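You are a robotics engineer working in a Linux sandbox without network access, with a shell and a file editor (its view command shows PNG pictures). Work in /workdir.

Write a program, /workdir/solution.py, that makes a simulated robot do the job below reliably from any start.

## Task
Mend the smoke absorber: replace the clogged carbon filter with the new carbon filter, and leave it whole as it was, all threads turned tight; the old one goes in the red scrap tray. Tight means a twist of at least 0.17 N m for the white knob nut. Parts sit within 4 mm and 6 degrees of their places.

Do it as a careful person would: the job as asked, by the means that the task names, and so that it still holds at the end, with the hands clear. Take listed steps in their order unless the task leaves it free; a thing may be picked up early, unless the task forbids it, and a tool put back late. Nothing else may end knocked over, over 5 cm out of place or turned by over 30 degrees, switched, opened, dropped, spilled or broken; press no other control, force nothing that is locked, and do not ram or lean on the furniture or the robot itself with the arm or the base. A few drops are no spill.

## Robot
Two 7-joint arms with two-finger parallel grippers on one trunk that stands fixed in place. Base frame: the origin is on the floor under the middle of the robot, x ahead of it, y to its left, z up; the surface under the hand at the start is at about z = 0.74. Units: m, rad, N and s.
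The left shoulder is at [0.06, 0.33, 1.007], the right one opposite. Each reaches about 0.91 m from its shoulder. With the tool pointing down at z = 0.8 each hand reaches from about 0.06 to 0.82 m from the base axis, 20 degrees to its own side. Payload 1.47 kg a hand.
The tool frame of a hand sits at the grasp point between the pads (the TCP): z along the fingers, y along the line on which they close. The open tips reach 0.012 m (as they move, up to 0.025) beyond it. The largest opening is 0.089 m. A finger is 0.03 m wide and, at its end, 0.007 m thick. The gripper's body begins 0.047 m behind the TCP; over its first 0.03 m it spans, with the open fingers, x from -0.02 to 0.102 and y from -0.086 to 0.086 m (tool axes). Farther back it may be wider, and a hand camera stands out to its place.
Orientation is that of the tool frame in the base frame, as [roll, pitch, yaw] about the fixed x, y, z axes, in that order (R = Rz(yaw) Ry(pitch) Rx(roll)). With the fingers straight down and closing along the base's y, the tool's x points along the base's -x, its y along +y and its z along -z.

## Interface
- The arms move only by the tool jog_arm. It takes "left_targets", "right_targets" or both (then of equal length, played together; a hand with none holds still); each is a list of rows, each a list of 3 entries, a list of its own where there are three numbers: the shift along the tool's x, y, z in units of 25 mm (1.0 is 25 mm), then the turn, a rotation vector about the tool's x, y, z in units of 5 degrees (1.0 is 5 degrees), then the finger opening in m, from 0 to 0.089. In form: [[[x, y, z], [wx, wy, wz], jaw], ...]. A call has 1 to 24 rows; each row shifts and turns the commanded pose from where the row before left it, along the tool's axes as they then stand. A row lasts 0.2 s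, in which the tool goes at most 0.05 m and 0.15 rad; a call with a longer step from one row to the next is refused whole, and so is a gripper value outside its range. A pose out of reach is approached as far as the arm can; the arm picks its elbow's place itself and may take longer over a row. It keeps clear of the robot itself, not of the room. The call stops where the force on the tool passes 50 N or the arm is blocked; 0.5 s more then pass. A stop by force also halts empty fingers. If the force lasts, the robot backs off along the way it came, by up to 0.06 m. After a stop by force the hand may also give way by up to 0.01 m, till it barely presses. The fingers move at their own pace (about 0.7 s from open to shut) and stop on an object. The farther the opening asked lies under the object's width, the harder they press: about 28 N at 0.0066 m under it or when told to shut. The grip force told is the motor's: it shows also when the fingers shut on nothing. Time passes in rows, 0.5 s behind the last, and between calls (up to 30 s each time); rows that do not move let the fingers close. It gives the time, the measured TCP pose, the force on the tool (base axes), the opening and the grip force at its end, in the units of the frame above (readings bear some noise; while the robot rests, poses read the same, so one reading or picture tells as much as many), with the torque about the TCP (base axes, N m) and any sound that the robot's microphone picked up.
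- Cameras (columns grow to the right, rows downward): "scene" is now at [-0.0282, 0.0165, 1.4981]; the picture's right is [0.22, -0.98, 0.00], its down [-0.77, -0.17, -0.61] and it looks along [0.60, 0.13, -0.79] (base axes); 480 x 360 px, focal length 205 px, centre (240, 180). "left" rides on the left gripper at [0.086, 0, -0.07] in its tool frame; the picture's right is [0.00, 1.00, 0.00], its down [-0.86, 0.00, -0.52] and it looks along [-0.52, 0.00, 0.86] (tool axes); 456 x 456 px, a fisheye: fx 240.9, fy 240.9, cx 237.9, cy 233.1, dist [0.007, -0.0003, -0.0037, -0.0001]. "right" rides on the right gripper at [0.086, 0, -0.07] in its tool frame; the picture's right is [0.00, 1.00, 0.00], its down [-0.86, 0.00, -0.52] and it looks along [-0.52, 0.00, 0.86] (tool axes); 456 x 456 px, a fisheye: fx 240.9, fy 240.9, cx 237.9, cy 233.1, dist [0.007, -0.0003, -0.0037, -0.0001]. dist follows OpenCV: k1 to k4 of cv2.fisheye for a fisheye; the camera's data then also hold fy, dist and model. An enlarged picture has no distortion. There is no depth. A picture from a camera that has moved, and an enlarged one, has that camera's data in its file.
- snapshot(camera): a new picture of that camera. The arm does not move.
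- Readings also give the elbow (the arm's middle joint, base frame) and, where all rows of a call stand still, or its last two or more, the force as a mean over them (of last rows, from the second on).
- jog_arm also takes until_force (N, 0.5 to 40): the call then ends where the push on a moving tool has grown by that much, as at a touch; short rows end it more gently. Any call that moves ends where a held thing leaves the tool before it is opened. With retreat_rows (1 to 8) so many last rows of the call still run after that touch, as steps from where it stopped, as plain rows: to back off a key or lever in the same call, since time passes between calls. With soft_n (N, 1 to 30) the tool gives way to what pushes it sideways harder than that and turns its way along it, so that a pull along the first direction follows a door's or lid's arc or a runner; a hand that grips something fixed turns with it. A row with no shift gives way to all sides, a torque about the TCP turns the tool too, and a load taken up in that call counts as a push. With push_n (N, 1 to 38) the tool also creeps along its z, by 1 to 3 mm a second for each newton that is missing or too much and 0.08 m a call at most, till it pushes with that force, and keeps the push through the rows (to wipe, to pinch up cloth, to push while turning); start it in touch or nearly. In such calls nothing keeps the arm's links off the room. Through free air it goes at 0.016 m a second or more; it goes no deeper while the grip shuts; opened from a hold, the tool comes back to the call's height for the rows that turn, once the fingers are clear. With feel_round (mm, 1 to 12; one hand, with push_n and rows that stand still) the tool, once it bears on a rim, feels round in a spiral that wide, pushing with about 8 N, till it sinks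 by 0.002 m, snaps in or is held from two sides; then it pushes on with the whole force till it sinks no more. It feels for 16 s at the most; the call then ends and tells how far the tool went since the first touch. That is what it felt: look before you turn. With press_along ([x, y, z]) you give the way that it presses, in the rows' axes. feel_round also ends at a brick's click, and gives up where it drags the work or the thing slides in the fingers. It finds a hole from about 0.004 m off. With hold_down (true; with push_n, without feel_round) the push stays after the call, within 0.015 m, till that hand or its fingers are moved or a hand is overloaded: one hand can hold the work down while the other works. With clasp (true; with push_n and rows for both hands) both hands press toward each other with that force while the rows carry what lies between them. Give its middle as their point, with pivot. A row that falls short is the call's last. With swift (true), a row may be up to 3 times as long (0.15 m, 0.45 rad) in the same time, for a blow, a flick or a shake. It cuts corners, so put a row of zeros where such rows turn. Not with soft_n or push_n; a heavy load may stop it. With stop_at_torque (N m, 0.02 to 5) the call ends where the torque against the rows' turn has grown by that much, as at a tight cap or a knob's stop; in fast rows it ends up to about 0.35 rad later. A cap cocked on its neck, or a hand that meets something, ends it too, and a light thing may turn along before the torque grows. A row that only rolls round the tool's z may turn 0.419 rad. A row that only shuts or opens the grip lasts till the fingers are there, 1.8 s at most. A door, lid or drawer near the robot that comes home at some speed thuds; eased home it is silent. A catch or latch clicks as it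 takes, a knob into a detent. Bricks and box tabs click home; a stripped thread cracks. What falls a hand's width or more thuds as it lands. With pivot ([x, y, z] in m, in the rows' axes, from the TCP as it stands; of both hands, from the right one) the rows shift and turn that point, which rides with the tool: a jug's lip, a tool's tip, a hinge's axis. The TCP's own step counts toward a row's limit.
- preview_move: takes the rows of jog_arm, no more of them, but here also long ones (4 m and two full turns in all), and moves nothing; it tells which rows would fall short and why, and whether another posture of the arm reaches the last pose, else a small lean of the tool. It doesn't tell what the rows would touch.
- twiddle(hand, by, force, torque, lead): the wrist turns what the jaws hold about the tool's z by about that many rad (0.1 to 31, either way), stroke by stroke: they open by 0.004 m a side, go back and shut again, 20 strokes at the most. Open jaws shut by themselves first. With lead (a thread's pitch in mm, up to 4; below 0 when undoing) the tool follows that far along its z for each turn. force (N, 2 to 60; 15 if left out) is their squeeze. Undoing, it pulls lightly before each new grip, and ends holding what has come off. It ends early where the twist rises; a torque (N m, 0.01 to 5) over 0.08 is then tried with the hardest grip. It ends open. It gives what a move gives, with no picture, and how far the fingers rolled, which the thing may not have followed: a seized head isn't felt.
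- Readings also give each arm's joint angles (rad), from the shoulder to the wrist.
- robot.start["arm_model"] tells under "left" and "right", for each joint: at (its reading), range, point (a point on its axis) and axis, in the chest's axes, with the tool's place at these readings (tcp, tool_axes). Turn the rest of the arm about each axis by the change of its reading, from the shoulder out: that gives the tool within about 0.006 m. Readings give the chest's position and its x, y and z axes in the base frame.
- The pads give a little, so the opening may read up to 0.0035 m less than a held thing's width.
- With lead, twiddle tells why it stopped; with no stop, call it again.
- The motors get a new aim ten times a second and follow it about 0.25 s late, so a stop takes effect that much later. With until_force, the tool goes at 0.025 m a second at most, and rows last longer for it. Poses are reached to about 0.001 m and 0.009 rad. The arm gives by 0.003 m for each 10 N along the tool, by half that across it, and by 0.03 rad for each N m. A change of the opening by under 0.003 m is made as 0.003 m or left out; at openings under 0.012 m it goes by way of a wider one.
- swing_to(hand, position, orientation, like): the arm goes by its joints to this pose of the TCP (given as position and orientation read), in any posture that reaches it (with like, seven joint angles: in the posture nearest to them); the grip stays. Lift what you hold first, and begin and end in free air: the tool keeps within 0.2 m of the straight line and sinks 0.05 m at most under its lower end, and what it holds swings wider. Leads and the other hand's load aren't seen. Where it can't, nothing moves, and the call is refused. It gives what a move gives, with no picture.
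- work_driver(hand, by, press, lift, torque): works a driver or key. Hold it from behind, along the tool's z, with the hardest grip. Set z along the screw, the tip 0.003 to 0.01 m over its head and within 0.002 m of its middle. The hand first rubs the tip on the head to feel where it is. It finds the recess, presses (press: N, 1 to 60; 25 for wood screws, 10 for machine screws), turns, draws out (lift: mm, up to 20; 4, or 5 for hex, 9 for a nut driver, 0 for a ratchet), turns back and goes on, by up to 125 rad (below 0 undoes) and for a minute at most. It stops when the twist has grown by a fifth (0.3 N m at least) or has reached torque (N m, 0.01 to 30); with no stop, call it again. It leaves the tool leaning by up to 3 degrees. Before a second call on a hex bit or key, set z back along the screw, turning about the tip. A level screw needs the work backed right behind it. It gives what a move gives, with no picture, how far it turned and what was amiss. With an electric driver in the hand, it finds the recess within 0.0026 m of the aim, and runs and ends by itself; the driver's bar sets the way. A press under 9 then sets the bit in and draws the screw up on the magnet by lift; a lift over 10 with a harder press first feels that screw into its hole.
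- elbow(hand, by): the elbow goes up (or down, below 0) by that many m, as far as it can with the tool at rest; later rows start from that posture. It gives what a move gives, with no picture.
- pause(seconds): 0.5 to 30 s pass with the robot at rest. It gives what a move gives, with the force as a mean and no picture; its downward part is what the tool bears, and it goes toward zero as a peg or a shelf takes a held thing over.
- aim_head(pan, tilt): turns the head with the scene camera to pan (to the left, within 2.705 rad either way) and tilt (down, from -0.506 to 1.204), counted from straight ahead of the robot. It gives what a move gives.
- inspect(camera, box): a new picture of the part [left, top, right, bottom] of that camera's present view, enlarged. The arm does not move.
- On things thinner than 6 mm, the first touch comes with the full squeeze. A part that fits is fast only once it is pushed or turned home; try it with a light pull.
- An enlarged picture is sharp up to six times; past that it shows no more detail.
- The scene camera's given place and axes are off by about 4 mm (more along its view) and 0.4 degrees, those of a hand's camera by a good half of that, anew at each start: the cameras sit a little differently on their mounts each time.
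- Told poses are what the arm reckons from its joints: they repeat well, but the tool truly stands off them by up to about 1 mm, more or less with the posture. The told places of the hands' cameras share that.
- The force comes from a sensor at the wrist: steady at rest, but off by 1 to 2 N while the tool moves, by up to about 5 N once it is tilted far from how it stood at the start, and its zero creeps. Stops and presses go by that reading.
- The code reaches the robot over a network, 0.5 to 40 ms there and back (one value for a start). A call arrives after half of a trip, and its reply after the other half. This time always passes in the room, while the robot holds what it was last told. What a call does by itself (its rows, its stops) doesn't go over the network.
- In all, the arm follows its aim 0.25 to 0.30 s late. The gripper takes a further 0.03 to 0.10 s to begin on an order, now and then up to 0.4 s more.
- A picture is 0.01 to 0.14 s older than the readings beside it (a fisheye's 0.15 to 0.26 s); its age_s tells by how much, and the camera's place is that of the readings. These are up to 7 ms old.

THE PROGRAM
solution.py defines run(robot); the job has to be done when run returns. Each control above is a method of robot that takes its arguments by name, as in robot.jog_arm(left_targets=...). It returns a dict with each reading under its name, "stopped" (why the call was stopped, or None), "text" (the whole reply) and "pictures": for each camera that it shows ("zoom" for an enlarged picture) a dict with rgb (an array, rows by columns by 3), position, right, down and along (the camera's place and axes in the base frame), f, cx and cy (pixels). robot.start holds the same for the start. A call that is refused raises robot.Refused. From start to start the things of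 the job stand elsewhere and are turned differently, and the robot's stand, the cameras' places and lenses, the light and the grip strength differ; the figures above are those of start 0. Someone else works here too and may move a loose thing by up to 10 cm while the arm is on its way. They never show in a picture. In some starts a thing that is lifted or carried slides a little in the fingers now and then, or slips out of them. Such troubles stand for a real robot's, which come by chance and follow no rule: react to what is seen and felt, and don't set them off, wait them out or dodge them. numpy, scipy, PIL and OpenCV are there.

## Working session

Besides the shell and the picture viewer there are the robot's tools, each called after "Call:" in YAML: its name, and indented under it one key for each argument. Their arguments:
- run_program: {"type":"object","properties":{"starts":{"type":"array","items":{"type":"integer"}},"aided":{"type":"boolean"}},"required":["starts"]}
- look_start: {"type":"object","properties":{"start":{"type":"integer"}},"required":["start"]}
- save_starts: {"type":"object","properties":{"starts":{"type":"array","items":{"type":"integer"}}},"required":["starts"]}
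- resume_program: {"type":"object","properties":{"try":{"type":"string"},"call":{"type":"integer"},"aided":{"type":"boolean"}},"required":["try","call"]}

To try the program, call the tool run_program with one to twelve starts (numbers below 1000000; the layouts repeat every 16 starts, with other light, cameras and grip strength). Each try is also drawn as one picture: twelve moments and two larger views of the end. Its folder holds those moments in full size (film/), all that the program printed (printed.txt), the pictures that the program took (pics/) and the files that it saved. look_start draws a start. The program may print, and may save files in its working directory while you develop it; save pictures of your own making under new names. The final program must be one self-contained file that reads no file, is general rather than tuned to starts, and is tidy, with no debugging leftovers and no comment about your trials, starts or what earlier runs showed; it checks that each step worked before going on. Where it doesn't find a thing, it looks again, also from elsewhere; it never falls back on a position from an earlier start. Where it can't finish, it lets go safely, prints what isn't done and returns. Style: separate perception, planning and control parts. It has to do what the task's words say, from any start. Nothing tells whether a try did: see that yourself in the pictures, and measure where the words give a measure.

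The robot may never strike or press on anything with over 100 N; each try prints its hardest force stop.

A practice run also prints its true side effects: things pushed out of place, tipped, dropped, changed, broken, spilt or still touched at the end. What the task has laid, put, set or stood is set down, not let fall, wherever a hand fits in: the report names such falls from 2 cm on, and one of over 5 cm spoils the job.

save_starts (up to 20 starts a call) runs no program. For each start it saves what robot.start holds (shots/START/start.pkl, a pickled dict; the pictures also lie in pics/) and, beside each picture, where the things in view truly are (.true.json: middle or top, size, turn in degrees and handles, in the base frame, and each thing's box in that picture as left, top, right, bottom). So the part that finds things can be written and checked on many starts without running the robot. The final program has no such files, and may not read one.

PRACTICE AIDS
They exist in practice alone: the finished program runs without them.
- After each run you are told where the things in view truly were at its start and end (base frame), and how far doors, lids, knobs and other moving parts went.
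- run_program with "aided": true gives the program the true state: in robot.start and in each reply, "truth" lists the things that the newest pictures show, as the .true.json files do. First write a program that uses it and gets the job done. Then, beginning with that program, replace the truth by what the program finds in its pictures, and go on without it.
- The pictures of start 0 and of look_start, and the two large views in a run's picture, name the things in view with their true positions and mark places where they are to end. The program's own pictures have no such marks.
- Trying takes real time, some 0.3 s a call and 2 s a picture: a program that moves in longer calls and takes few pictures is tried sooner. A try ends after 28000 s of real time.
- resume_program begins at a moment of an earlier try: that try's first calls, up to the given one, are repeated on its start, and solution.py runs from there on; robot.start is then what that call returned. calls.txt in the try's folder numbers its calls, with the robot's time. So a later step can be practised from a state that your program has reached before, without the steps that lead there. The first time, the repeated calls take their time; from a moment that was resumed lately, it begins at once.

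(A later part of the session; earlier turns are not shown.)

```bash
cd /workdir && sed -n 520,1000p solution.py
```

```text
    fit = fit_outline([view], shape, guess, freedom, reach)
    fit.pose = frame((*fit.pose[:2, 3], guess[2, 3]), yaw_of(fit.pose))
    return fit


def find_on_bench(view, shape):
    """The pose of a thing in a picture of the whole bench, or None."""
    def is_on_bench(points):
        return view.sample(bench_in(view), view.project(points)) > 0.5

    score, pose = search([view], shape, frame((*MAP_CENTRE, BENCH)), 0.45, 3, is_on_bench)[0]
    if score < 0.58:
        return None
    return along_tab(view, upright_fit(view, shape, pose, 0.004).pose) if shape is FILTER else pose


def find_upright(view, shape, guess, radius):
    """The pose of a thing that stands at the guess's height and within radius of it, or None."""
    for score, pose in search([view], shape, guess, radius, 3):
        fit = upright_fit(view, shape, pose, 0.002 if shape is NUT else 0.004)
        if fit.is_good and score + fit.support > 1.1:
            return oriented(view, shape, fit.pose)
    return None


def sightings(views, shape, centre, radius, heights, may_lie):
    """The likeliest places of a thing within radius of centre, with its foot at any of these heights."""
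    hits = [hit for height in heights for hit in search(views, shape, frame((*centre[:2], height)), radius, 3, may_lie)]
    poses = []
    for score, pose in sorted(hits, key=lambda hit: -hit[0]):
        if score > 0.2 and may_lie(pose[:3, 3]) and all(apart(pose, other) > shape.radius for other in poses):
            poses.append(pose)
    return poses


def attitudes(shape):
    """Turns, about its middle, from which to fit a thing that may lie any way up."""
    tilts = {0.0: 1, 0.8: 8, 1.57: 12, 2.3: 8, np.pi: 1} if shape is NUT else {0.0: 1, 0.3: 8}
    middle = frame((0, 0, shape.top / 2))
    return [middle @ offset(turn=turn) @ np.linalg.inv(middle)
            for tilt, count in tilts.items() for turn in circle(tilt, 0.0, count)]


def find_fallen(views, shape, middle, may_lie):
    """The pose of a thing that lies anyhow with its middle about there, or None."""
    heights = np.unique(np.maximum(middle[2] - shape.top / 2 + np.linspace(-0.016, 0.016, 9), BENCH - 0.004))
    for guess in sightings(views, shape, middle, shape.radius, heights, may_lie)[:1]:
        guesses, fits = guess @ np.array(attitudes(shape)), []
        for reach in (0.003 + shape.radius / 10, 0.001 + shape.radius / 20):
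            fits += [fit_outline(views, shape, guess, ANYHOW, reach) for guess in guesses]
            fits.sort(key=lambda fit: -fit.support * fit.count)
            guesses = [fit.pose for fit in fits[:3]]
        if fits[0].is_good and may_lie(fits[0].pose[:3, 3]):
            return oriented(views[-1], shape, fits[0].pose)
    return None


def find_held(view, shape, guess):
    """The pose of a thing in the fingers, where it may have slid and tipped from the guess."""
    points, normals = outline_points(view, shape, guess, with_top=True)
    flank = 0.0005 * view.scale(guess[:3, 3]) + 0.5
    image = cv2.GaussianBlur(np.log(view.rgb + 8), (0, 0), flank / 2)
    pivot = frame((0, 0, (shape.shoulder + shape.height) / 2))
    best = np.zeros(4)   # shifts along x, y and z, and the turn about y
    for span, counts in (((0.012, 0.0, 0.012, 0.16), (33, 1, 33, 9)), ((0.001, 0.001, 0.001, 0.02), (7, 7, 7, 5))):
        slides = best + np.array(list(product(*map(np.linspace, np.negative(span), span, counts))))
        poses = frame(slides[:, :3])
        poses[:, :3, :3] = Rotation.from_rotvec(np.outer(slides[:, 3], (0, 1, 0))).as_matrix()
        poses = guess @ pivot @ poses @ np.linalg.inv(pivot)
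        pixels = view.project(place(poses, points))
        steps = view.sample(image, pixels + flank * normals) - view.sample(image, pixels - flank * normals)
        seen = view.sample(view.seen, pixels)
        contrast = (np.tanh(np.linalg.norm(steps, axis=2) / 0.4) * seen).sum(1) / (seen.sum(1) + 1)
        index = (contrast - 12 * np.linalg.norm(slides * (1, 1, 1, 0.05), axis=1)).argmax()
        best = slides[index]
    return poses[index]


def bench_in(view):
    """The part of a picture that the bench top takes: the hull of its green mat."""
    mat = cv2.morphologyEx((view.classes["green"] > 0.6).astype(np.uint8), cv2.MORPH_OPEN, np.ones((5, 5)))
    _, labels, stats, _ = cv2.connectedComponentsWithStats(mat)
    areas = stats[1:, cv2.CC_STAT_AREA]
    bench = np.zeros(mat.shape, np.float32)
    if areas.size:
        large = np.isin(labels, 1 + np.flatnonzero(areas > 0.05 * areas.max()))
        cv2.fillConvexPoly(bench, cv2.convexHull(cv2.findNonZero(large.astype(np.uint8))), 1.0)
    return bench


def bench_map(view, things):
    """Grids over the bench: where a thing may be laid, and where other things stand."""
    pixels = view.from_above(MAP_CENTRE, BENCH, MAP_CELLS, MAP_STEP)
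    bench = view.sample(bench_in(view), pixels) > 0.5
    known = np.zeros(bench.shape, np.uint8)
    for thing in things:
        cover = np.vstack([thing.shape.outline.corners, circle(thing.shape.radius * 0.75, thing.shape.height, 8)])
        paint(known, view.cast(place(thing.pose, cover), BENCH), MAP_CENTRE - MAP_CELLS * MAP_STEP, MAP_STEP, 1)
    known = cv2.dilate(known, np.ones((3, 3))) > 0
    strange = bench & ~known & (view.sample(view.classes["green"], pixels) < 0.4)
    strange = cv2.morphologyEx(strange.astype(np.uint8), cv2.MORPH_OPEN, np.ones((5, 5)))
    clutter = np.zeros_like(strange)
    for contour in cv2.findContours(strange, cv2.RETR_EXTERNAL, cv2.CHAIN_APPROX_SIMPLE)[0]:
        cv2.fillConvexPoly(clutter, cv2.convexHull(contour), 1)
    return bench & (clutter == 0), clutter > 0


# ======================================================================================
# Planning
# ======================================================================================

SIDES = {"left": 1, "right": -1}
DOWN = np.diag([-1.0, 1.0, -1.0, 1.0])   # fingers down, closing along y
FINGERTIP = 0.025      # beyond the TCP
FINGER_ENDS = np.array([(-0.015, 0.0, FINGERTIP), (0.015, 0.0, FINGERTIP)])
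TIP_GAP = 0.0025       # is left under the fingertips in a grasp
FULLY_OPEN = 0.089
WRIST_BACK, WRIST_ASIDE = 0.2466, 0.076   # the wrist's place, from the TCP
STRETCH = 0.644        # the most from shoulder to wrist
WRIST_TURN = 2.8       # of the last joint, either way
OWN_WIDTH = 0.43       # the arms stay this near the robot's middle plane, since a wall may stand beside it
BERTH = 0.2            # between a wrist and the other, parked hand
BOARD_TOP = BENCH + 0.28
BOARD_LEAN = 0.4       # the leaflets lean back from the work by more than this for each m of height
CARRY = BENCH + 0.100  # a carried thing's foot passes over the absorber's handle
CLEAR = CARRY + FINGERTIP + 0.01   # at this height the TCP passes over all the things
NUDGE = 0.007          # the absorber itself is lifted no more than this


def hand_spheres(opening):
    """Centres (tool frame) and radii of spheres that cover a hand with its camera."""
    spheres = [(0.080, 0, -0.072, 0.028), (0.05, 0, -0.11, 0.03), (-0.035, 0, -0.14, 0.035), (0, 0, -0.16, 0.045),
               (0, 0, -0.24, 0.06)]
    for side in (-1, 1):
        spheres += [(x, side * (opening / 2 + 0.003), 0.015, 0.009) for x in (-0.008, 0.008)]
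        spheres += [(0, side * (opening / 2 + 0.010), -0.012, 0.017), (0, side * 0.025, -0.09, 0.04),
                    (0, side * (opening / 2 + 0.020), -0.05, 0.022)]
    spheres = np.array(spheres)
    return spheres[:, :3], spheres[:, 3]


def footprint(shape):
    """Points that cover a thing's foot, closest along its rim."""
    if shape is NUT:
        return circle(NUT_RADIUS, 0.0, 8)
    half = shape.outline.corners.max(0)
    rim = [point for t in np.linspace(-1, 1, 13) for side in (-1, 1) for point in ((t, side, 0), (side, t, 0))]
    return np.array(rim + list(product(np.linspace(-0.6, 0.6, 4), np.linspace(-0.6, 0.6, 4), [0]))) * half


def path(start, goal, turn, count):
    """Poses on a straight line after start, turning by the given angle about the vertical."""
    rest = turn_of(np.linalg.inv(frame(yaw=turn) @ start) @ goal)
    poses = []
    for part in np.arange(1, count + 1) / count:
        pose = frame(yaw=part * turn) @ start @ offset(turn=part * rest)
        pose[:3, 3] = start[:3, 3] + part * (goal[:3, 3] - start[:3, 3])
        poses.append(pose)
    return np.array(poses)


class Arm:
    """Kinematics of one arm."""

    def __init__(self, side, readings):
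        model = readings["arm_model"][side]
        chest = offset(readings["chest position"], Rotation.from_matrix(np.array(readings["chest axes"]).T).as_rotvec())
        self.side, self.sign = side, SIDES[side]
        self.at, self.limits = np.array(model["at"]), np.array(model["range"])
        self.points = place(chest, model["point"])
        self.axes = np.array(model["axis"]) @ chest[:3, :3].T
        self.tool = chest @ offset(model["tcp"], Rotation.from_matrix(np.array(model["tool_axes"]).T).as_rotvec())
        self.shoulder = self.points[1]
        self.parked = frame((0.34, self.shoulder[1], BOARD_TOP + 0.08), np.pi) @ DOWN

    def forward(self, joints):
        """The tool's pose, and a point on each joint's axis with that axis."""
        turns = Rotation.from_rotvec(self.axes * (joints - self.at)[:, None]).as_matrix()
        motion, points, axes = np.eye(4), [], []
        for point, axis, turn in zip(self.points, self.axes, turns):
            points.append(motion[:3, :3] @ point + motion[:3, 3])
            axes.append(motion[:3, :3] @ axis)
            motion[:3, 3] += motion[:3, :3] @ (point - turn @ point)
            motion[:3, :3] = motion[:3, :3] @ turn
        return motion @ self.tool, np.array(points), np.array(axes)

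    def follow(self, joints, pose, free=np.ones(7), steps=2):
        """The posture at a pose by the least motion of the joints, which is how the arm jogs."""
        for _ in range(steps):
            tool, points, axes = self.forward(joints)
            miss = np.concatenate([pose[:3, 3] - tool[:3, 3], turn_of(pose @ np.linalg.inv(tool))])
            slopes = np.vstack([np.cross(axes, tool[:3, 3] - points).T, axes.T]) * free
            change = slopes.T @ np.linalg.solve(slopes @ slopes.T + 1e-5 * np.eye(6), miss)
            joints = joints + change / max(1.0, abs(change).max() / 0.4)
            if abs(change).max() < 1e-4:
                break
        return joints

    def posture(self, pose):
        """The posture at a pose that has the elbow straight up."""
        guess = np.array([-self.sign * self.heading(pose), 0.2, 0.0, 1.8, 0.0, 1.2, self.wind(pose)])
        return self.follow(guess, pose, np.array([1, 1, 0, 1, 1, 1, 1]), 40)

    def reaches(self, pose):
        joints = self.posture(pose)
        within = (joints > self.limits[:, 0]) & (joints < self.limits[:, 1])
        return within.all() and np.allclose(self.forward(joints)[0], pose, atol=0.005)

    def _to_wrist(self, poses):
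        along = poses[..., :3, 2]
        line = poses[..., :3, 3] - WRIST_BACK * along - self.shoulder
        aside = line - along * (line * along).sum(-1, keepdims=True)
        return line - WRIST_ASIDE * aside / np.linalg.norm(aside, axis=-1, keepdims=True)

    def slack(self, poses):
        """How much farther the arm could stretch."""
        return STRETCH - np.linalg.norm(self._to_wrist(poses), axis=-1)

    def leeway(self, poses):
        """How much nearer the wrist could get to the other hand, where that is parked."""
        wrist = poses[..., :2, 3] - WRIST_BACK * poses[..., :2, 2]
        return np.linalg.norm(wrist - self.parked[:2, 3] * (1, -1), axis=-1) - BERTH

    def heading(self, poses):
        line = self._to_wrist(poses)
        return np.arctan2(line[..., 1], line[..., 0])

    def wind(self, poses):
        """The last joint's angle: 0 with the camera on the side away from the shoulder."""
        return wrap(self.sign * (yaw_of(poses) - self.heading(poses)))

    def turn(self, start, goals):
        """The hand's turn about the vertical that keeps the last joint in its range."""
        return self.sign * (self.wind(goals) - self.wind(start)) + self.heading(goals) - self.heading(start)

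    def upright(self, position, wind=0.0):
        """The pose with the fingers straight down and the last joint at this angle."""
        return frame(position, self.heading(frame(position) @ DOWN) + np.pi + self.sign * wind) @ DOWN

    def drawn_in(self, pose):
        """The pose, moved toward the shoulder until it is in easy reach."""
        way = np.array([np.cos(self.heading(pose)), np.sin(self.heading(pose)), 0.0])
        while self.slack(pose) < 0.006:
            pose = frame(-0.002 * way) @ pose
        return pose

    def width(self, joints):
        """How far the elbow's housing stands out to the arm's own side."""
        _, points, axes = self.forward(joints)
        return self.sign * points[3, 1] + max(0.085 * self.sign * axes[3, 1], 0.02)


class Room:
    """The bench with what stands on it."""

    def __init__(self, free, clutter, kit):
        def depth(mask):
            return cv2.distanceTransform(mask.astype(np.uint8), cv2.DIST_L2, 5) * MAP_STEP

        self.to_edge = depth(free) - depth(~free)
        self.to_clutter = np.minimum(depth(~clutter), 1.0) - depth(clutter)
        self.origin = MAP_CENTRE
        self.centre = kit.absorber.pose[:2, 3]
        self.things = kit.things

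    def correct(self, shift, but):
        """Shifts all that was surveyed, once the survey's error is known from one thing."""
        self.origin = self.origin + shift
        for thing in self.things:
            if thing.holder is None and thing is not but:
                thing.pose = frame((*shift, 0.0)) @ thing.pose

    def around(self, thing):
        """A thing and what bears it: the hand that takes it comes near to these."""
        if not thing.fallen:
            return [thing, thing.holder]
        foot = np.array([[*thing.middle[:2], BENCH]])
        return [thing] + [other for other in self.things if self._to_thing(foot, other)[0] < 0.001]

    def _look_up(self, grid, points):
        cells = np.clip(np.rint((points[..., :2] - self.origin) / MAP_STEP) + MAP_CELLS, 0, 2 * MAP_CELLS).astype(int)
        return grid[cells[..., 1], cells[..., 0]]

    @staticmethod
    def _to_thing(points, thing):
        """From points to a thing: its body, and the ridge along it that bears handles, studs and nuts."""
        local, body = (points - thing.pose[:3, 3]) @ thing.pose[:3, :3], thing.shape.outline.corners.max(0)
        gaps = []
        for x, y, top in (body, (body[0], NUT_RADIUS, thing.shape.height)):
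            beyond = abs(local - (0, 0, top / 2)) - (x, y, top / 2)
            gaps.append(np.linalg.norm(np.maximum(beyond, 0), axis=-1) + np.minimum(beyond.max(-1), 0))
        return np.minimum(*gaps)

    def _to_things(self, points, ignore):
        gap = np.ones(points.shape[:-1])
        for thing in self.things:
            if thing.holder is None and not thing.lost and thing not in ignore:
                gap = np.minimum(gap, self._to_thing(points, thing))
        return gap

    def may_lie(self, thing, points):
        """Whether a lost thing can be at these points: on the bench or a thing, and not where its like is."""
        borne = (points[..., 2] < BENCH + 0.022) | (self._to_things(points, (thing,)) < thing.shape.radius + 0.008)
        possible = borne & (self.edge_gap(points) > -0.01)
        for other in self.things:
            if other.shape is thing.shape and other is not thing and not other.lost:
                possible &= np.linalg.norm((points - other.middle)[..., :2], axis=-1) > 1.2 * other.shape.radius
        return possible

    def edge_gap(self, points):
        """From points to the edge of the free bench."""
        return self._look_up(self.to_edge, points)

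    def floor_gap(self, points, ignore):
        """From points on the bench to its edge or to the next thing."""
        return np.minimum(self.edge_gap(points), self._to_things(points, ignore))

    def air_gap(self, points, ignore):
        """From points over the bench to the next thing."""
        way = points[..., :2] - self.centre
        back = BOARD_LEAN * (points[..., 2:] - BENCH) / (np.linalg.norm(way, axis=-1, keepdims=True) + 1e-9)
        beside = self._look_up(self.to_clutter, self.centre + way * np.maximum(1 - back, 0))
        return np.minimum(np.maximum(beside, points[..., 2] - BOARD_TOP), self._to_things(points, ignore))

    def hand_gap(self, tools, opening, ignore=()):
        centres, radii = hand_spheres(opening)
        points = place(tools, centres)
        return (np.minimum(self.air_gap(points, ignore), OWN_WIDTH + 0.03 - abs(points[..., 1])) - radii).min(-1)

    def spots(self, shape, near, ignore, span=0.4, turns=(0.0,)):
        """Poses on the bench around near where such a thing has room, and the gap left around each."""
        axis = np.arange(-round(span / 0.01), round(span / 0.01) + 1) * 0.01
        centres = np.array([(near[0, 3] + x, near[1, 3] + y, BENCH) for x in axis for y in axis])
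        centres = centres[self.floor_gap(centres, ignore) > shape.outline.corners.max(0)[:2].min()]
        poses = frame(centres[:, None], yaw_of(near) + np.asarray(turns)).reshape(-1, 4, 4)
        gaps = self.floor_gap(place(poses, footprint(shape)), ignore).min(-1)
        return poses[gaps > 0.004], gaps[gaps > 0.004]


def shortfall(value, wanted, least):
    """A cost that is 0 from wanted upward, 1 at least and infinite under it."""
    return np.where(value < least, np.inf, np.clip((wanted - value) / (wanted - least), 0, 1) ** 2)


def opening_for(shape):
    return 0.036 if shape is NUT else 0.030


def grasps(shape, fitting=True):
    """The tool's poses in a thing's frame, with their costs.

    A lean lengthens the reach; the deepest holds too poorly for fitting a thing into another.
    """
    if shape is NUT:
        ways = product(np.radians(np.arange(0, 360, 30)), [0.0])
    else:
        ways = product((0.0, np.pi), np.radians([0, 10, 20, 30, -15] + ([] if fitting else [40])))
    return [(frame((0, 0, shape.shoulder + TIP_GAP + 0.015 * abs(np.sin(lean))), yaw) @ DOWN
             @ offset(turn=(0, lean, 0)) @ frame((0, 0, -FINGERTIP)), max(1.5 * lean, -4 * lean, 30 * (lean - 0.55)))
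            for yaw, lean in ways]


def righted(grasp):
    """The pose nearest to upright in which a nut in this grasp can be let go on the floor, and how far it drops."""
    leans = [DOWN @ offset(turn=(0, lean, 0)) for lean in np.radians(np.arange(-30, 56, 5))]
    tool = min(leans, key=lambda tool: tilt_of(tool @ np.linalg.inv(grasp)))
    pose = tool @ np.linalg.inv(grasp)
    foot, tips = lowest(pose, NUT.outline.corners), lowest(tool, FINGER_ENDS)
    return frame((*-pose[:2, 3], -min(foot, tips))) @ pose, max(foot - tips, 0.0)


def righting_grasps(pose):
    """Grasps across the knob of a fallen nut, with their costs: the more they can right it, the better."""
    knob, axis = place(pose, [(0, 0, (HUB_HEIGHT + NUT.top) / 2)])[0], pose[:3, 2]
    floor = lowest(pose, NUT.outline.corners) + 0.0015
    yaws = np.arctan2(axis[1], axis[0]) + np.radians(np.arange(0, 360, 15 if abs(axis[2]) > 0.98 else 180))
    for yaw, lean, aside in product(yaws, np.radians([0, -15, 15, -30, 30]), np.linspace(-0.008, 0.008, 5)):
        tool = frame(knob, yaw) @ DOWN @ offset(turn=(0, lean, 0)) @ frame((aside, 0, -FINGERTIP))
        depth = min((lowest(tool, FINGER_ENDS) - floor) / np.cos(lean), 0.007)
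        grasp = np.linalg.inv(pose) @ tool @ frame((0, 0, depth))
        rest, drop = righted(grasp)
        yield grasp, 5 * tilt_of(rest) + 60 * drop + 0.3 * abs(lean) + 20 * abs(aside) + shortfall(depth, 0.004, 0.0)


class Goals:
    """Poses where a thing may be set, with their costs; they follow the thing that is to hold it."""

    def __init__(self, poses, holder=None, costs=0.0):
        self.place = Thing("", None, np.reshape(poses, (-1, 4, 4)), holder)
        self.holder = holder
        self.costs = costs + np.zeros(len(self.poses))

    @property
    def poses(self):
        return self.place.pose


@dataclass
class Transfer:
    side: str
    grasp: np.ndarray
    goal: np.ndarray
    cost: float


class Planner:
    """Chooses hands, grasps, places and routes."""

    def __init__(self, arms, room, handicaps):
        self.arms, self.room = arms, room
        self.handicaps = handicaps   # what it costs to use each hand at all
        self.failures = []

    @staticmethod
    def carry_height(thing):
        return BENCH + NUDGE if thing.shape is CLOSED_ABSORBER else CARRY + 0.025 * thing.fallen

    def shun(self, thing, side, grasp):
        """Makes a grasp that has failed less likely to be chosen again."""
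        self.failures.append((thing, side, thing.pose @ grasp))

    def _stance_costs(self, arm, thing, poses, grasp, ignore):
        """Of holding a thing at these poses and at carrying height over them."""
        tools = poses @ grasp
        lifted = tools.copy()
        lifted[:, 2, 3] += np.maximum(self.carry_height(thing) - poses[:, 2, 3], 0)
        winds = abs(arm.wind(tools))
        slack = np.minimum(arm.slack(tools), arm.slack(lifted) + 0.02 * thing.fallen)
        costs = (shortfall(slack, 0.02, 0.0) + shortfall(WRIST_TURN - winds, 0.4, 0.0)
                 + shortfall(arm.leeway(tools), 0.05, 0.0))
        costs[(tools[:, 2, 2] > -0.75) & (winds < 1.2)] = np.inf   # a deep lean toward the shoulder folds the wrist
        some = np.isfinite(costs)
        costs[some] += 2 * shortfall(self.room.hand_gap(tools[some], opening_for(thing.shape), ignore), 0.015, -0.002)
        return costs

    def _pick_cost(self, side, thing, grasp):
        """Of taking a thing up with this grasp."""
        tool = thing.pose @ grasp
        failures = sum(np.allclose(tool, other, atol=0.15) for *who, other in self.failures if who == [thing, side])
        stance, = self._stance_costs(self.arms[side], thing, thing.pose[None], grasp, self.room.around(thing))
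        return self.handicaps[side] + failures + stance

    def _goal_costs(self, arm, thing, grasp, goals):
        """Of setting a thing at each of the goals with this grasp."""
        turns = arm.turn(thing.pose @ grasp, goals.poses @ grasp)
        costs = goals.costs + 0.1 * abs(turns)
        if thing.shape is CLOSED_ABSORBER:
            costs[abs(turns) > np.pi] = np.inf
        return costs + self._stance_costs(arm, thing, goals.poses, grasp, (thing, goals.holder))

    def _options(self, thing, goals, sides):
        """For each arm and grasp that can take the thing: the costs of setting it at each goal."""
        for side, (grasp, cost) in product(sides, grasps(thing.shape, bool(thing.holder or goals.holder))):
            cost += self._pick_cost(side, thing, grasp) + tilt_of(thing.pose @ grasp @ DOWN) * thing.fallen
            if np.isfinite(cost):
                yield side, grasp, cost + self._goal_costs(self.arms[side], thing, grasp, goals)

    def least_costs(self, thing, goals, sides=SIDES):
        options = [costs for _, _, costs in self._options(thing, goals, sides)]
        return np.min(options + [np.full(len(goals.poses), np.inf)], axis=0)

    def _way_is_clear(self, arm, thing, grasp, goal):
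        """Whether the thing, lifted to its carrying height, gets to over the goal."""
        height = self.carry_height(thing)
        start, end = (raised(pose, max(height - pose[2, 3], 0)) @ grasp for pose in (thing.pose, goal))
        tools = path(start, end, arm.turn(start, end), 12)
        feet = place(tools @ np.linalg.inv(grasp), footprint(thing.shape))
        passed = self.room.things if height >= CARRY else (thing,)
        return (self.room.hand_gap(tools[1:], thing.shape.grip, passed).min() > -0.002
                and self.room.air_gap(feet[2:], passed).min() > 0.002 and arm.leeway(tools).min() > -0.02
                and (not thing.fallen or arm.reaches(thing.pose @ grasp) and arm.reaches(end)))

    def _cheapest(self, thing, goals, options):
        found = [Transfer(side, grasp, goals.poses[index], costs[index]) for side, grasp, costs in options
                 for index in np.argsort(costs)[:24] if np.isfinite(costs[index])]
        return next((plan for plan in sorted(found, key=lambda plan: plan.cost)
                     if self._way_is_clear(self.arms[plan.side], thing, plan.grasp, plan.goal)), None)

    def transfer(self, thing, goals, sides=SIDES):
        """The best way to take a thing to one of the goals, or None."""
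        return self._cheapest(thing, goals, self._options(thing, goals, sides))
```

Call:
run_program:
  starts: [20012,20013,20014,20015,731904,264817,958202,417339,583660,146061,872446,395183]

```text
start 20012: the program ran to its end; ended at 845 s after 465 calls; force stops 0; side effects: none; picture: runs/054_start20012/film.png
truly, at the start (base frame, m): smoke absorber middle [0.633, 0.123, 0.783], turned 4.0 degrees; new carbon filter middle [0.621, -0.118, 0.754], turned -77.0 degrees; absorber grille middle [0.633, 0.123, 0.822], turned 4.0 degrees; white knob nut middle [0.558, 0.118, 0.822], turned 4.0 degrees; clogged carbon filter middle [0.633, 0.123, 0.792], turned 4.0 degrees; red scrap tray top [0.4, 0.085, 0.744], turned 0.0 degrees; leaflet middle [0.672, 0.327, 0.873], turned 4.0 degrees; scrap tray middle [0.4, 0.085, 0.754], turned 0.0 degrees
truly, at the end (base frame, m): smoke absorber middle [0.632, 0.123, 0.783], turned 4.0 degrees; new carbon filter middle [0.632, 0.123, 0.792], turned 4.0 degrees; absorber grille middle [0.632, 0.123, 0.822], turned 4.0 degrees; white knob nut middle [0.557, 0.118, 0.822], turned -72.0 degrees; white knob nut middle [0.707, 0.128, 0.822], turned -32.0 degrees; clogged carbon filter middle [0.401, 0.086, 0.758], turned 0.0 degrees; red scrap tray top [0.4, 0.085, 0.744], turned 0.0 degrees; leaflet middle [0.672, 0.327, 0.873], turned 4.0 degrees; scrap tray middle [0.4, 0.085, 0.754], turned 0.0 degrees
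truly, parts that move: brown kit box inner wall turns from 90 (shut) to 0 (open) degrees: 0 at the start, 0 to 0 on the way, 0 at the end; brown kit box wall top turns from 90 (shut) to 0 (open) degrees: -0 at the start, -0 to -0 on the way, -0 at the end; brown kit box left front ear turns from 90 (shut) to 0 (open) degrees: -0 at the start, -0 to -0 on the way, -0 at the end; brown kit box front wall turns from 90 (shut) to 0 (open) degrees: -0 at the start, -0 to -0 on the way, -0 at the end
The smoke absorber is mended.

start 20013: the program ran to its end; ended at 770 s after 400 calls; force stops 0; side effects: none; picture: runs/054_start20013/film.png
truly, at the start (base frame, m): smoke absorber middle [0.692, 0.005, 0.783], turned -23.0 degrees; new carbon filter middle [0.452, -0.103, 0.754], turned 121.0 degrees; absorber grille middle [0.692, 0.005, 0.822], turned -23.0 degrees; white knob nut middle [0.622, 0.034, 0.822], turned -23.0 degrees; white knob nut middle [0.761, -0.024, 0.822], turned -23.0 degrees; clogged carbon filter middle [0.692, 0.005, 0.792], turned -23.0 degrees; red scrap tray top [0.4, 0.085, 0.744], turned 0.0 degrees; scrap tray middle [0.4, 0.085, 0.754], turned 0.0 degrees; leaflet middle [0.607, 0.339, 0.873], turned 8.0 degrees
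truly, at the end (base frame, m): smoke absorber middle [0.692, 0.006, 0.783], turned -23.0 degrees; new carbon filter middle [0.691, 0.006, 0.792], turned 157.0 degrees; absorber grille middle [0.692, 0.006, 0.822], turned -23.0 degrees; white knob nut middle [0.623, 0.035, 0.822], turned -104.0 degrees; white knob nut middle [0.761, -0.024, 0.822], turned -103.0 degrees; clogged carbon filter middle [0.401, 0.085, 0.758], turned 0.0 degrees; red scrap tray top [0.4, 0.085, 0.744], turned 0.0 degrees; leaflet middle [0.607, 0.339, 0.873], turned 8.0 degrees; scrap tray middle [0.4, 0.085, 0.754], turned 0.0 degrees
truly, parts that move: brown kit box inner wall turns from 90 (shut) to 0 (open) degrees: 0 at the start, 0 to 0 on the way, 0 at the end; brown kit box wall top turns from 90 (shut) to 0 (open) degrees: -0 at the start, -0 to -0 on the way, -0 at the end; brown kit box right front ear turns from 90 (shut) to 0 (open) degrees: -0 at the start, -0 to -0 on the way, -0 at the end; brown kit box front wall turns from 90 (shut) to 0 (open) degrees: -0 at the start, -0 to -0 on the way, -0 at the end; brown kit box left front ear turns from 90 (shut) to 0 (open) degrees: -0 at the start, -0 to -0 on the way, -0 at the end
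The smoke absorber is mended.

start 20014: the program ran to its end; ended at 853 s after 446 calls; force stops 0; side effects: none; picture: runs/054_start20014/film.png
truly, at the start (base frame, m): smoke absorber middle [0.694, 0.04, 0.783], turned 32.0 degrees; new carbon filter middle [0.43, -0.124, 0.754], turned 173.0 degrees; absorber grille middle [0.694, 0.04, 0.822], turned 32.0 degrees; white knob nut middle [0.631, 0.001, 0.822], turned 32.0 degrees; white knob nut middle [0.758, 0.08, 0.822], turned 32.0 degrees; clogged carbon filter middle [0.694, 0.04, 0.792], turned 32.0 degrees; red scrap tray top [0.451, 0.072, 0.744], turned 2.0 degrees; scrap tray middle [0.451, 0.072, 0.754], turned 2.0 degrees; leaflet middle [0.618, 0.334, 0.873], turned -9.0 degrees
truly, at the end (base frame, m): smoke absorber middle [0.695, 0.039, 0.783], turned 32.0 degrees; new carbon filter middle [0.695, 0.039, 0.792], turned -149.0 degrees; absorber grille middle [0.695, 0.04, 0.822], turned 32.0 degrees; white knob nut middle [0.631, 0.0, 0.822], turned -18.0 degrees; white knob nut middle [0.759, 0.079, 0.822], turned 97.0 degrees; clogged carbon filter middle [0.451, 0.072, 0.758], turned 92.0 degrees; red scrap tray top [0.451, 0.072, 0.744], turned 2.0 degrees; leaflet middle [0.618, 0.334, 0.873], turned -9.0 degrees
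truly, parts that move: brown kit box inner wall turns from 90 (shut) to 0 (open) degrees: 0 at the start, 0 to 0 on the way, 0 at the end; brown kit box wall top turns from 90 (shut) to 0 (open) degrees: -0 at the start, -0 to -0 on the way, -0 at the end; brown kit box left front ear turns from 90 (shut) to 0 (open) degrees: -0 at the start, -0 to -0 on the way, -0 at the end; brown kit box front wall turns from 90 (shut) to 0 (open) degrees: -0 at the start, -0 to -0 on the way, -0 at the end; brown kit box right front ear turns from 90 (shut) to 0 (open) degrees: -0 at the start, -0 to -0 on the way, -0 at the end
The smoke absorber is mended.

start 20015: the program ran to its end; ended at 759 s after 389 calls; force stops 0; side effects: none; picture: runs/054_start20015/film.png
truly, at the start (base frame, m): smoke absorber middle [0.651, 0.161, 0.783], turned 3.0 degrees; new carbon filter middle [0.696, -0.064, 0.754], turned -89.0 degrees; absorber grille middle [0.651, 0.161, 0.822], turned 3.0 degrees; white knob nut middle [0.576, 0.156, 0.822], turned 3.0 degrees; clogged carbon filter middle [0.651, 0.161, 0.792], turned 3.0 degrees; red scrap tray top [0.434, -0.001, 0.744], turned 16.0 degrees; leaflet middle [0.65, 0.371, 0.873], turned 1.0 degrees; scrap tray middle [0.434, -0.001, 0.754], turned 16.0 degrees
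truly, at the end (base frame, m): smoke absorber middle [0.651, 0.16, 0.783], turned 3.0 degrees; new carbon filter middle [0.65, 0.16, 0.792], turned -176.0 degrees; absorber grille middle [0.652, 0.16, 0.822], turned 3.0 degrees; white knob nut middle [0.576, 0.156, 0.822], turned -76.0 degrees; white knob nut middle [0.726, 0.165, 0.822], turned 76.0 degrees; clogged carbon filter middle [0.434, -0.001, 0.758], turned 17.0 degrees; red scrap tray top [0.434, -0.001, 0.744], turned 16.0 degrees; leaflet middle [0.65, 0.371, 0.873], turned 1.0 degrees
truly, parts that move: brown kit box inner wall turns from 90 (shut) to 0 (open) degrees: 0 at the start, 0 to 0 on the way, 0 at the end; brown kit box left front ear turns from 90 (shut) to 0 (open) degrees: -0 at the start, -0 to -0 on the way, -0 at the end; brown kit box wall top turns from 90 (shut) to 0 (open) degrees: -0 at the start, -0 to -0 on the way, -0 at the end; brown kit box front wall turns from 90 (shut) to 0 (open) degrees: -0 at the start, -0 to -0 on the way, -0 at the end
The smoke absorber is mended.

start 731904: the program ran to its end; ended at 736 s after 376 calls; force stops 0; side effects: none; picture: runs/054_start731904/film.png
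truly, at the start (base frame, m): smoke absorber middle [0.645, 0.164, 0.783], turned 59.0 degrees; new carbon filter middle [0.441, -0.012, 0.754], turned 164.0 degrees; absorber grille middle [0.645, 0.164, 0.822], turned 59.0 degrees; white knob nut middle [0.606, 0.101, 0.822], turned 59.0 degrees; white knob nut middle [0.684, 0.228, 0.822], turned 59.0 degrees; clogged carbon filter middle [0.645, 0.164, 0.792], turned 59.0 degrees; red scrap tray top [0.427, 0.171, 0.744], turned -5.0 degrees; leaflet middle [0.515, 0.44, 0.873], turned -6.0 degrees; scrap tray middle [0.427, 0.171, 0.754], turned -5.0 degrees
truly, at the end (base frame, m): smoke absorber middle [0.646, 0.163, 0.783], turned 59.0 degrees; new carbon filter middle [0.646, 0.163, 0.792], turned -121.0 degrees; absorber grille middle [0.646, 0.163, 0.822], turned 59.0 degrees; white knob nut middle [0.608, 0.099, 0.822], turned -25.0 degrees; white knob nut middle [0.685, 0.227, 0.822], turned 8.0 degrees; clogged carbon filter middle [0.427, 0.171, 0.758], turned -6.0 degrees; red scrap tray top [0.427, 0.171, 0.744], turned -5.0 degrees; leaflet middle [0.515, 0.44, 0.873], turned -6.0 degrees; scrap tray middle [0.427, 0.171, 0.754], turned -5.0 degrees
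truly, parts that move: brown kit box inner wall turns from 90 (shut) to 0 (open) degrees: 0 at the start, 0 to 0 on the way, 0 at the end; brown kit box wall top turns from 90 (shut) to 0 (open) degrees: -0 at the start, -0 to -0 on the way, -0 at the end; brown kit box left front ear turns from 90 (shut) to 0 (open) degrees: -0 at the start, -0 to -0 on the way, -0 at the end; brown kit box front wall turns from 90 (shut) to 0 (open) degrees: -0 at the start, -0 to -0 on the way, -0 at the end
The smoke absorber is mended.

start 264817: the program ran to its end; ended at 781 s after 404 calls; force stops 0; side effects: none; picture: runs/054_start264817/film.png
truly, at the start (base frame, m): smoke absorber middle [0.684, -0.016, 0.783], turned 35.0 degrees; new carbon filter middle [0.446, -0.105, 0.754], turned 12.0 degrees; absorber grille middle [0.684, -0.016, 0.822], turned 35.0 degrees; white knob nut middle [0.623, -0.059, 0.822], turned 35.0 degrees; white knob nut middle [0.746, 0.027, 0.822], turned 35.0 degrees; clogged carbon filter middle [0.684, -0.016, 0.792], turned 35.0 degrees; red scrap tray top [0.4, 0.085, 0.744], turned 0.0 degrees; scrap tray middle [0.4, 0.085, 0.754], turned 0.0 degrees; leaflet middle [0.647, 0.345, 0.873], turned 3.0 degrees
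truly, at the end (base frame, m): smoke absorber middle [0.685, -0.017, 0.783], turned 35.0 degrees; new carbon filter middle [0.685, -0.015, 0.792], turned 35.0 degrees; absorber grille middle [0.684, -0.017, 0.822], turned 35.0 degrees; white knob nut middle [0.623, -0.059, 0.822], turned -46.0 degrees; white knob nut middle [0.747, 0.026, 0.822], turned -44.0 degrees; clogged carbon filter middle [0.4, 0.085, 0.758], turned 0.0 degrees; red scrap tray top [0.4, 0.085, 0.744], turned 0.0 degrees; leaflet middle [0.647, 0.345, 0.873], turned 3.0 degrees; scrap tray middle [0.4, 0.085, 0.754], turned 0.0 degrees
truly, parts that move: brown kit box inner wall turns from 90 (shut) to 0 (open) degrees: 0 at the start, 0 to 0 on the way, 0 at the end; brown kit box wall top turns from 90 (shut) to 0 (open) degrees: -0 at the start, -0 to -0 on the way, -0 at the end; brown kit box left front ear turns from 90 (shut) to 0 (open) degrees: -0 at the start, -0 to -0 on the way, -0 at the end; brown kit box front wall turns from 90 (shut) to 0 (open) degrees: -0 at the start, -0 to -0 on the way, -0 at the end; brown kit box right front ear turns from 90 (shut) to 0 (open) degrees: -0 at the start, -0 to -0 on the way, -0 at the end
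The smoke absorber is mended.

start 958202: the program ran to its end; ended at 1073 s after 574 calls; force stops 0; side effects: none; picture: runs/054_start958202/film.png
truly, at the start (base frame, m): smoke absorber middle [0.679, -0.048, 0.783], turned -19.0 degrees; new carbon filter middle [0.674, 0.138, 0.754], turned 4.0 degrees; absorber grille middle [0.679, -0.048, 0.822], turned -19.0 degrees; white knob nut middle [0.608, -0.024, 0.822], turned -19.0 degrees; white knob nut middle [0.75, -0.072, 0.822], turned -19.0 degrees; clogged carbon filter middle [0.679, -0.048, 0.792], turned -19.0 degrees; red scrap tray top [0.372, -0.07, 0.744], turned 87.0 degrees; leaflet middle [0.595, 0.349, 0.873], turned 6.0 degrees; scrap tray middle [0.372, -0.07, 0.754], turned 87.0 degrees
truly, at the end (base frame, m): smoke absorber middle [0.68, -0.047, 0.783], turned -19.0 degrees; new carbon filter middle [0.68, -0.047, 0.792], turned -19.0 degrees; absorber grille middle [0.681, -0.047, 0.822], turned -19.0 degrees; white knob nut middle [0.609, -0.024, 0.822], turned -111.0 degrees; white knob nut middle [0.751, -0.071, 0.822], turned -82.0 degrees; clogged carbon filter middle [0.372, -0.069, 0.758], turned -3.0 degrees; red scrap tray top [0.372, -0.07, 0.744], turned 87.0 degrees; leaflet middle [0.595, 0.349, 0.873], turned 6.0 degrees; scrap tray middle [0.372, -0.07, 0.754], turned 87.0 degrees
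truly, parts that move: brown kit box inner wall turns from 90 (shut) to 0 (open) degrees: 0 at the start, 0 to 0 on the way, 0 at the end; brown kit box wall top turns from 90 (shut) to 0 (open) degrees: -0 at the start, -0 to -0 on the way, -0 at the end; brown kit box right front ear turns from 90 (shut) to 0 (open) degrees: -0 at the start, -0 to -0 on the way, -0 at the end; brown kit box front wall turns from 90 (shut) to 0 (open) degrees: -0 at the start, -0 to -0 on the way, -0 at the end; brown kit box left front ear turns from 90 (shut) to 0 (open) degrees: -0 at the start, -0 to -0 on the way, -0 at the end
The smoke absorber is mended.

start 417339: the program ran to its end; ended at 716 s after 375 calls; force stops 0; side effects: none; picture: runs/054_start417339/film.png
truly, at the start (base frame, m): smoke absorber middle [0.681, 0.117, 0.783], turned -31.0 degrees; new carbon filter middle [0.431, -0.092, 0.754], turned -15.0 degrees; absorber grille middle [0.681, 0.117, 0.822], turned -31.0 degrees; white knob nut middle [0.617, 0.155, 0.822], turned -31.0 degrees; clogged carbon filter middle [0.681, 0.117, 0.792], turned -31.0 degrees; red scrap tray top [0.4, 0.085, 0.744], turned 0.0 degrees; leaflet middle [0.523, 0.34, 0.873], turned 0.0 degrees; scrap tray middle [0.4, 0.085, 0.754], turned 0.0 degrees
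truly, at the end (base frame, m): smoke absorber middle [0.68, 0.117, 0.783], turned -31.0 degrees; new carbon filter middle [0.68, 0.117, 0.792], turned -31.0 degrees; absorber grille middle [0.681, 0.117, 0.822], turned -31.0 degrees; white knob nut middle [0.616, 0.155, 0.822], turned -108.0 degrees; white knob nut middle [0.745, 0.078, 0.822], turned -105.0 degrees; clogged carbon filter middle [0.401, 0.086, 0.758], turned 0.0 degrees; red scrap tray top [0.4, 0.085, 0.744], turned 0.0 degrees; leaflet middle [0.523, 0.34, 0.873], turned 0.0 degrees; scrap tray middle [0.4, 0.085, 0.754], turned 0.0 degrees
truly, parts that move: brown kit box inner wall turns from 90 (shut) to 0 (open) degrees: 0 at the start, 0 to 0 on the way, 0 at the end; brown kit box wall top turns from 90 (shut) to 0 (open) degrees: -0 at the start, -0 to -0 on the way, -0 at the end; brown kit box left front ear turns from 90 (shut) to 0 (open) degrees: -0 at the start, -0 to -0 on the way, -0 at the end; brown kit box front wall turns from 90 (shut) to 0 (open) degrees: -0 at the start, -0 to -0 on the way, -0 at the end
The smoke absorber is mended.

start 583660: the program ran to its end; ended at 755 s after 394 calls; force stops 0; side effects: none; picture: runs/054_start583660/film.png
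truly, at the start (base frame, m): smoke absorber middle [0.633, 0.123, 0.783], turned 4.0 degrees; new carbon filter middle [0.621, -0.118, 0.754], turned -77.0 degrees; absorber grille middle [0.633, 0.123, 0.822], turned 4.0 degrees; white knob nut middle [0.558, 0.118, 0.822], turned 4.0 degrees; white knob nut middle [0.708, 0.128, 0.822], turned 4.0 degrees; clogged carbon filter middle [0.633, 0.123, 0.792], turned 4.0 degrees; red scrap tray top [0.4, 0.085, 0.744], turned 0.0 degrees; leaflet middle [0.672, 0.327, 0.873], turned 4.0 degrees; scrap tray middle [0.4, 0.085, 0.754], turned 0.0 degrees
truly, at the end (base frame, m): smoke absorber middle [0.633, 0.124, 0.783], turned 4.0 degrees; new carbon filter middle [0.633, 0.124, 0.792], turned 4.0 degrees; absorber grille middle [0.633, 0.124, 0.822], turned 4.0 degrees; white knob nut middle [0.558, 0.119, 0.822], turned -71.0 degrees; white knob nut middle [0.708, 0.129, 0.822], turned -75.0 degrees; clogged carbon filter middle [0.401, 0.086, 0.758], turned 0.0 degrees; red scrap tray top [0.4, 0.085, 0.744], turned 0.0 degrees; leaflet middle [0.672, 0.327, 0.873], turned 4.0 degrees; scrap tray middle [0.4, 0.085, 0.754], turned 0.0 degrees
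truly, parts that move: brown kit box inner wall turns from 90 (shut) to 0 (open) degrees: 0 at the start, 0 to 0 on the way, 0 at the end; brown kit box wall top turns from 90 (shut) to 0 (open) degrees: -0 at the start, -0 to -0 on the way, -0 at the end; brown kit box left front ear turns from 90 (shut) to 0 (open) degrees: -0 at the start, -0 to -0 on the way, -0 at the end; brown kit box front wall turns from 90 (shut) to 0 (open) degrees: -0 at the start, -0 to -0 on the way, -0 at the end
The smoke absorber is mended.

start 146061: the program ran to its end; ended at 782 s after 407 calls; force stops 0; side effects: none; picture: runs/054_start146061/film.png
truly, at the start (base frame, m): smoke absorber middle [0.692, 0.005, 0.783], turned -23.0 degrees; new carbon filter middle [0.452, -0.103, 0.754], turned 121.0 degrees; absorber grille middle [0.692, 0.005, 0.822], turned -23.0 degrees; white knob nut middle [0.622, 0.034, 0.822], turned -23.0 degrees; white knob nut middle [0.761, -0.024, 0.822], turned -23.0 degrees; clogged carbon filter middle [0.692, 0.005, 0.792], turned -23.0 degrees; red scrap tray top [0.4, 0.085, 0.744], turned 0.0 degrees; leaflet middle [0.607, 0.339, 0.873], turned 8.0 degrees; scrap tray middle [0.4, 0.085, 0.754], turned 0.0 degrees
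truly, at the end (base frame, m): smoke absorber middle [0.693, 0.006, 0.783], turned -23.0 degrees; new carbon filter middle [0.693, 0.006, 0.792], turned 157.0 degrees; absorber grille middle [0.693, 0.005, 0.822], turned -23.0 degrees; white knob nut middle [0.624, 0.035, 0.822], turned -103.0 degrees; white knob nut middle [0.762, -0.023, 0.822], turned -102.0 degrees; clogged carbon filter middle [0.401, 0.086, 0.758], turned 0.0 degrees; red scrap tray top [0.4, 0.085, 0.744], turned 0.0 degrees; leaflet middle [0.607, 0.339, 0.873], turned 8.0 degrees; scrap tray middle [0.4, 0.085, 0.754], turned 0.0 degrees
truly, parts that move: brown kit box inner wall turns from 90 (shut) to 0 (open) degrees: 0 at the start, 0 to 0 on the way, 0 at the end; brown kit box wall top turns from 90 (shut) to 0 (open) degrees: -0 at the start, -0 to -0 on the way, -0 at the end; brown kit box right front ear turns from 90 (shut) to 0 (open) degrees: -0 at the start, -0 to -0 on the way, -0 at the end; brown kit box front wall turns from 90 (shut) to 0 (open) degrees: -0 at the start, -0 to -0 on the way, -0 at the end; brown kit box left front ear turns from 90 (shut) to 0 (open) degrees: -0 at the start, -0 to -0 on the way, -0 at the end
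The smoke absorber is mended.

start 872446: the program ran to its end; ended at 939 s after 496 calls; force stops 0; side effects: none; picture: runs/054_start872446/film.png
truly, at the start (base frame, m): smoke absorber middle [0.694, 0.04, 0.783], turned 32.0 degrees; new carbon filter middle [0.43, -0.125, 0.754], turned 173.0 degrees; absorber grille middle [0.694, 0.04, 0.822], turned 32.0 degrees; white knob nut middle [0.758, 0.079, 0.822], turned 32.0 degrees; clogged carbon filter middle [0.694, 0.04, 0.792], turned 32.0 degrees; red scrap tray top [0.451, 0.072, 0.744], turned 2.0 degrees; scrap tray middle [0.451, 0.072, 0.754], turned 2.0 degrees; leaflet middle [0.618, 0.334, 0.873], turned -9.0 degrees
truly, at the end (base frame, m): smoke absorber middle [0.695, 0.04, 0.783], turned 32.0 degrees; new carbon filter middle [0.695, 0.041, 0.792], turned -149.0 degrees; absorber grille middle [0.695, 0.04, 0.822], turned 32.0 degrees; white knob nut middle [0.631, 0.001, 0.822], turned -45.0 degrees; white knob nut middle [0.759, 0.08, 0.822], turned 160.0 degrees; clogged carbon filter middle [0.451, 0.072, 0.758], turned 92.0 degrees; red scrap tray top [0.451, 0.072, 0.744], turned 2.0 degrees; leaflet middle [0.618, 0.334, 0.873], turned -9.0 degrees
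truly, parts that move: brown kit box inner wall turns from 90 (shut) to 0 (open) degrees: 0 at the start, 0 to 0 on the way, 0 at the end; brown kit box wall top turns from 90 (shut) to 0 (open) degrees: -0 at the start, -0 to -0 on the way, -0 at the end; brown kit box left front ear turns from 90 (shut) to 0 (open) degrees: -0 at the start, -0 to -0 on the way, -0 at the end; brown kit box front wall turns from 90 (shut) to 0 (open) degrees: -0 at the start, -0 to -0 on the way, -0 at the end; brown kit box right front ear turns from 90 (shut) to 0 (open) degrees: -0 at the start, -0 to -0 on the way, -0 at the end
The smoke absorber is mended.

start 395183: the program ran to its end; ended at 761 s after 395 calls; force stops 0; side effects: none; picture: runs/054_start395183/film.png
truly, at the start (base frame, m): smoke absorber middle [0.651, 0.161, 0.783], turned 3.0 degrees; new carbon filter middle [0.696, -0.064, 0.754], turned -89.0 degrees; absorber grille middle [0.651, 0.161, 0.822], turned 3.0 degrees; white knob nut middle [0.576, 0.156, 0.822], turned 3.0 degrees; white knob nut middle [0.726, 0.165, 0.822], turned 3.0 degrees; clogged carbon filter middle [0.651, 0.161, 0.792], turned 3.0 degrees; red scrap tray top [0.434, -0.001, 0.744], turned 16.0 degrees; leaflet middle [0.65, 0.372, 0.873], turned 1.0 degrees; scrap tray middle [0.434, -0.001, 0.754], turned 16.0 degrees
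truly, at the end (base frame, m): smoke absorber middle [0.65, 0.16, 0.783], turned 3.0 degrees; new carbon filter middle [0.65, 0.161, 0.792], turned -177.0 degrees; absorber grille middle [0.651, 0.161, 0.822], turned 3.0 degrees; white knob nut middle [0.575, 0.156, 0.822], turned -73.0 degrees; white knob nut middle [0.725, 0.164, 0.822], turned 100.0 degrees; clogged carbon filter middle [0.434, 0.0, 0.758], turned 16.0 degrees; red scrap tray top [0.434, -0.001, 0.744], turned 16.0 degrees; leaflet middle [0.65, 0.372, 0.873], turned 1.0 degrees
truly, parts that move: brown kit box inner wall turns from 90 (shut) to 0 (open) degrees: 0 at the start, 0 to 0 on the way, 0 at the end; brown kit box left front ear turns from 90 (shut) to 0 (open) degrees: -0 at the start, -0 to -0 on the way, -0 at the end; brown kit box wall top turns from 90 (shut) to 0 (open) degrees: -0 at the start, -0 to -0 on the way, -0 at the end; brown kit box front wall turns from 90 (shut) to 0 (open) degrees: -0 at the start, -0 to -0 on the way, -0 at the end
The smoke absorber is mended.
```

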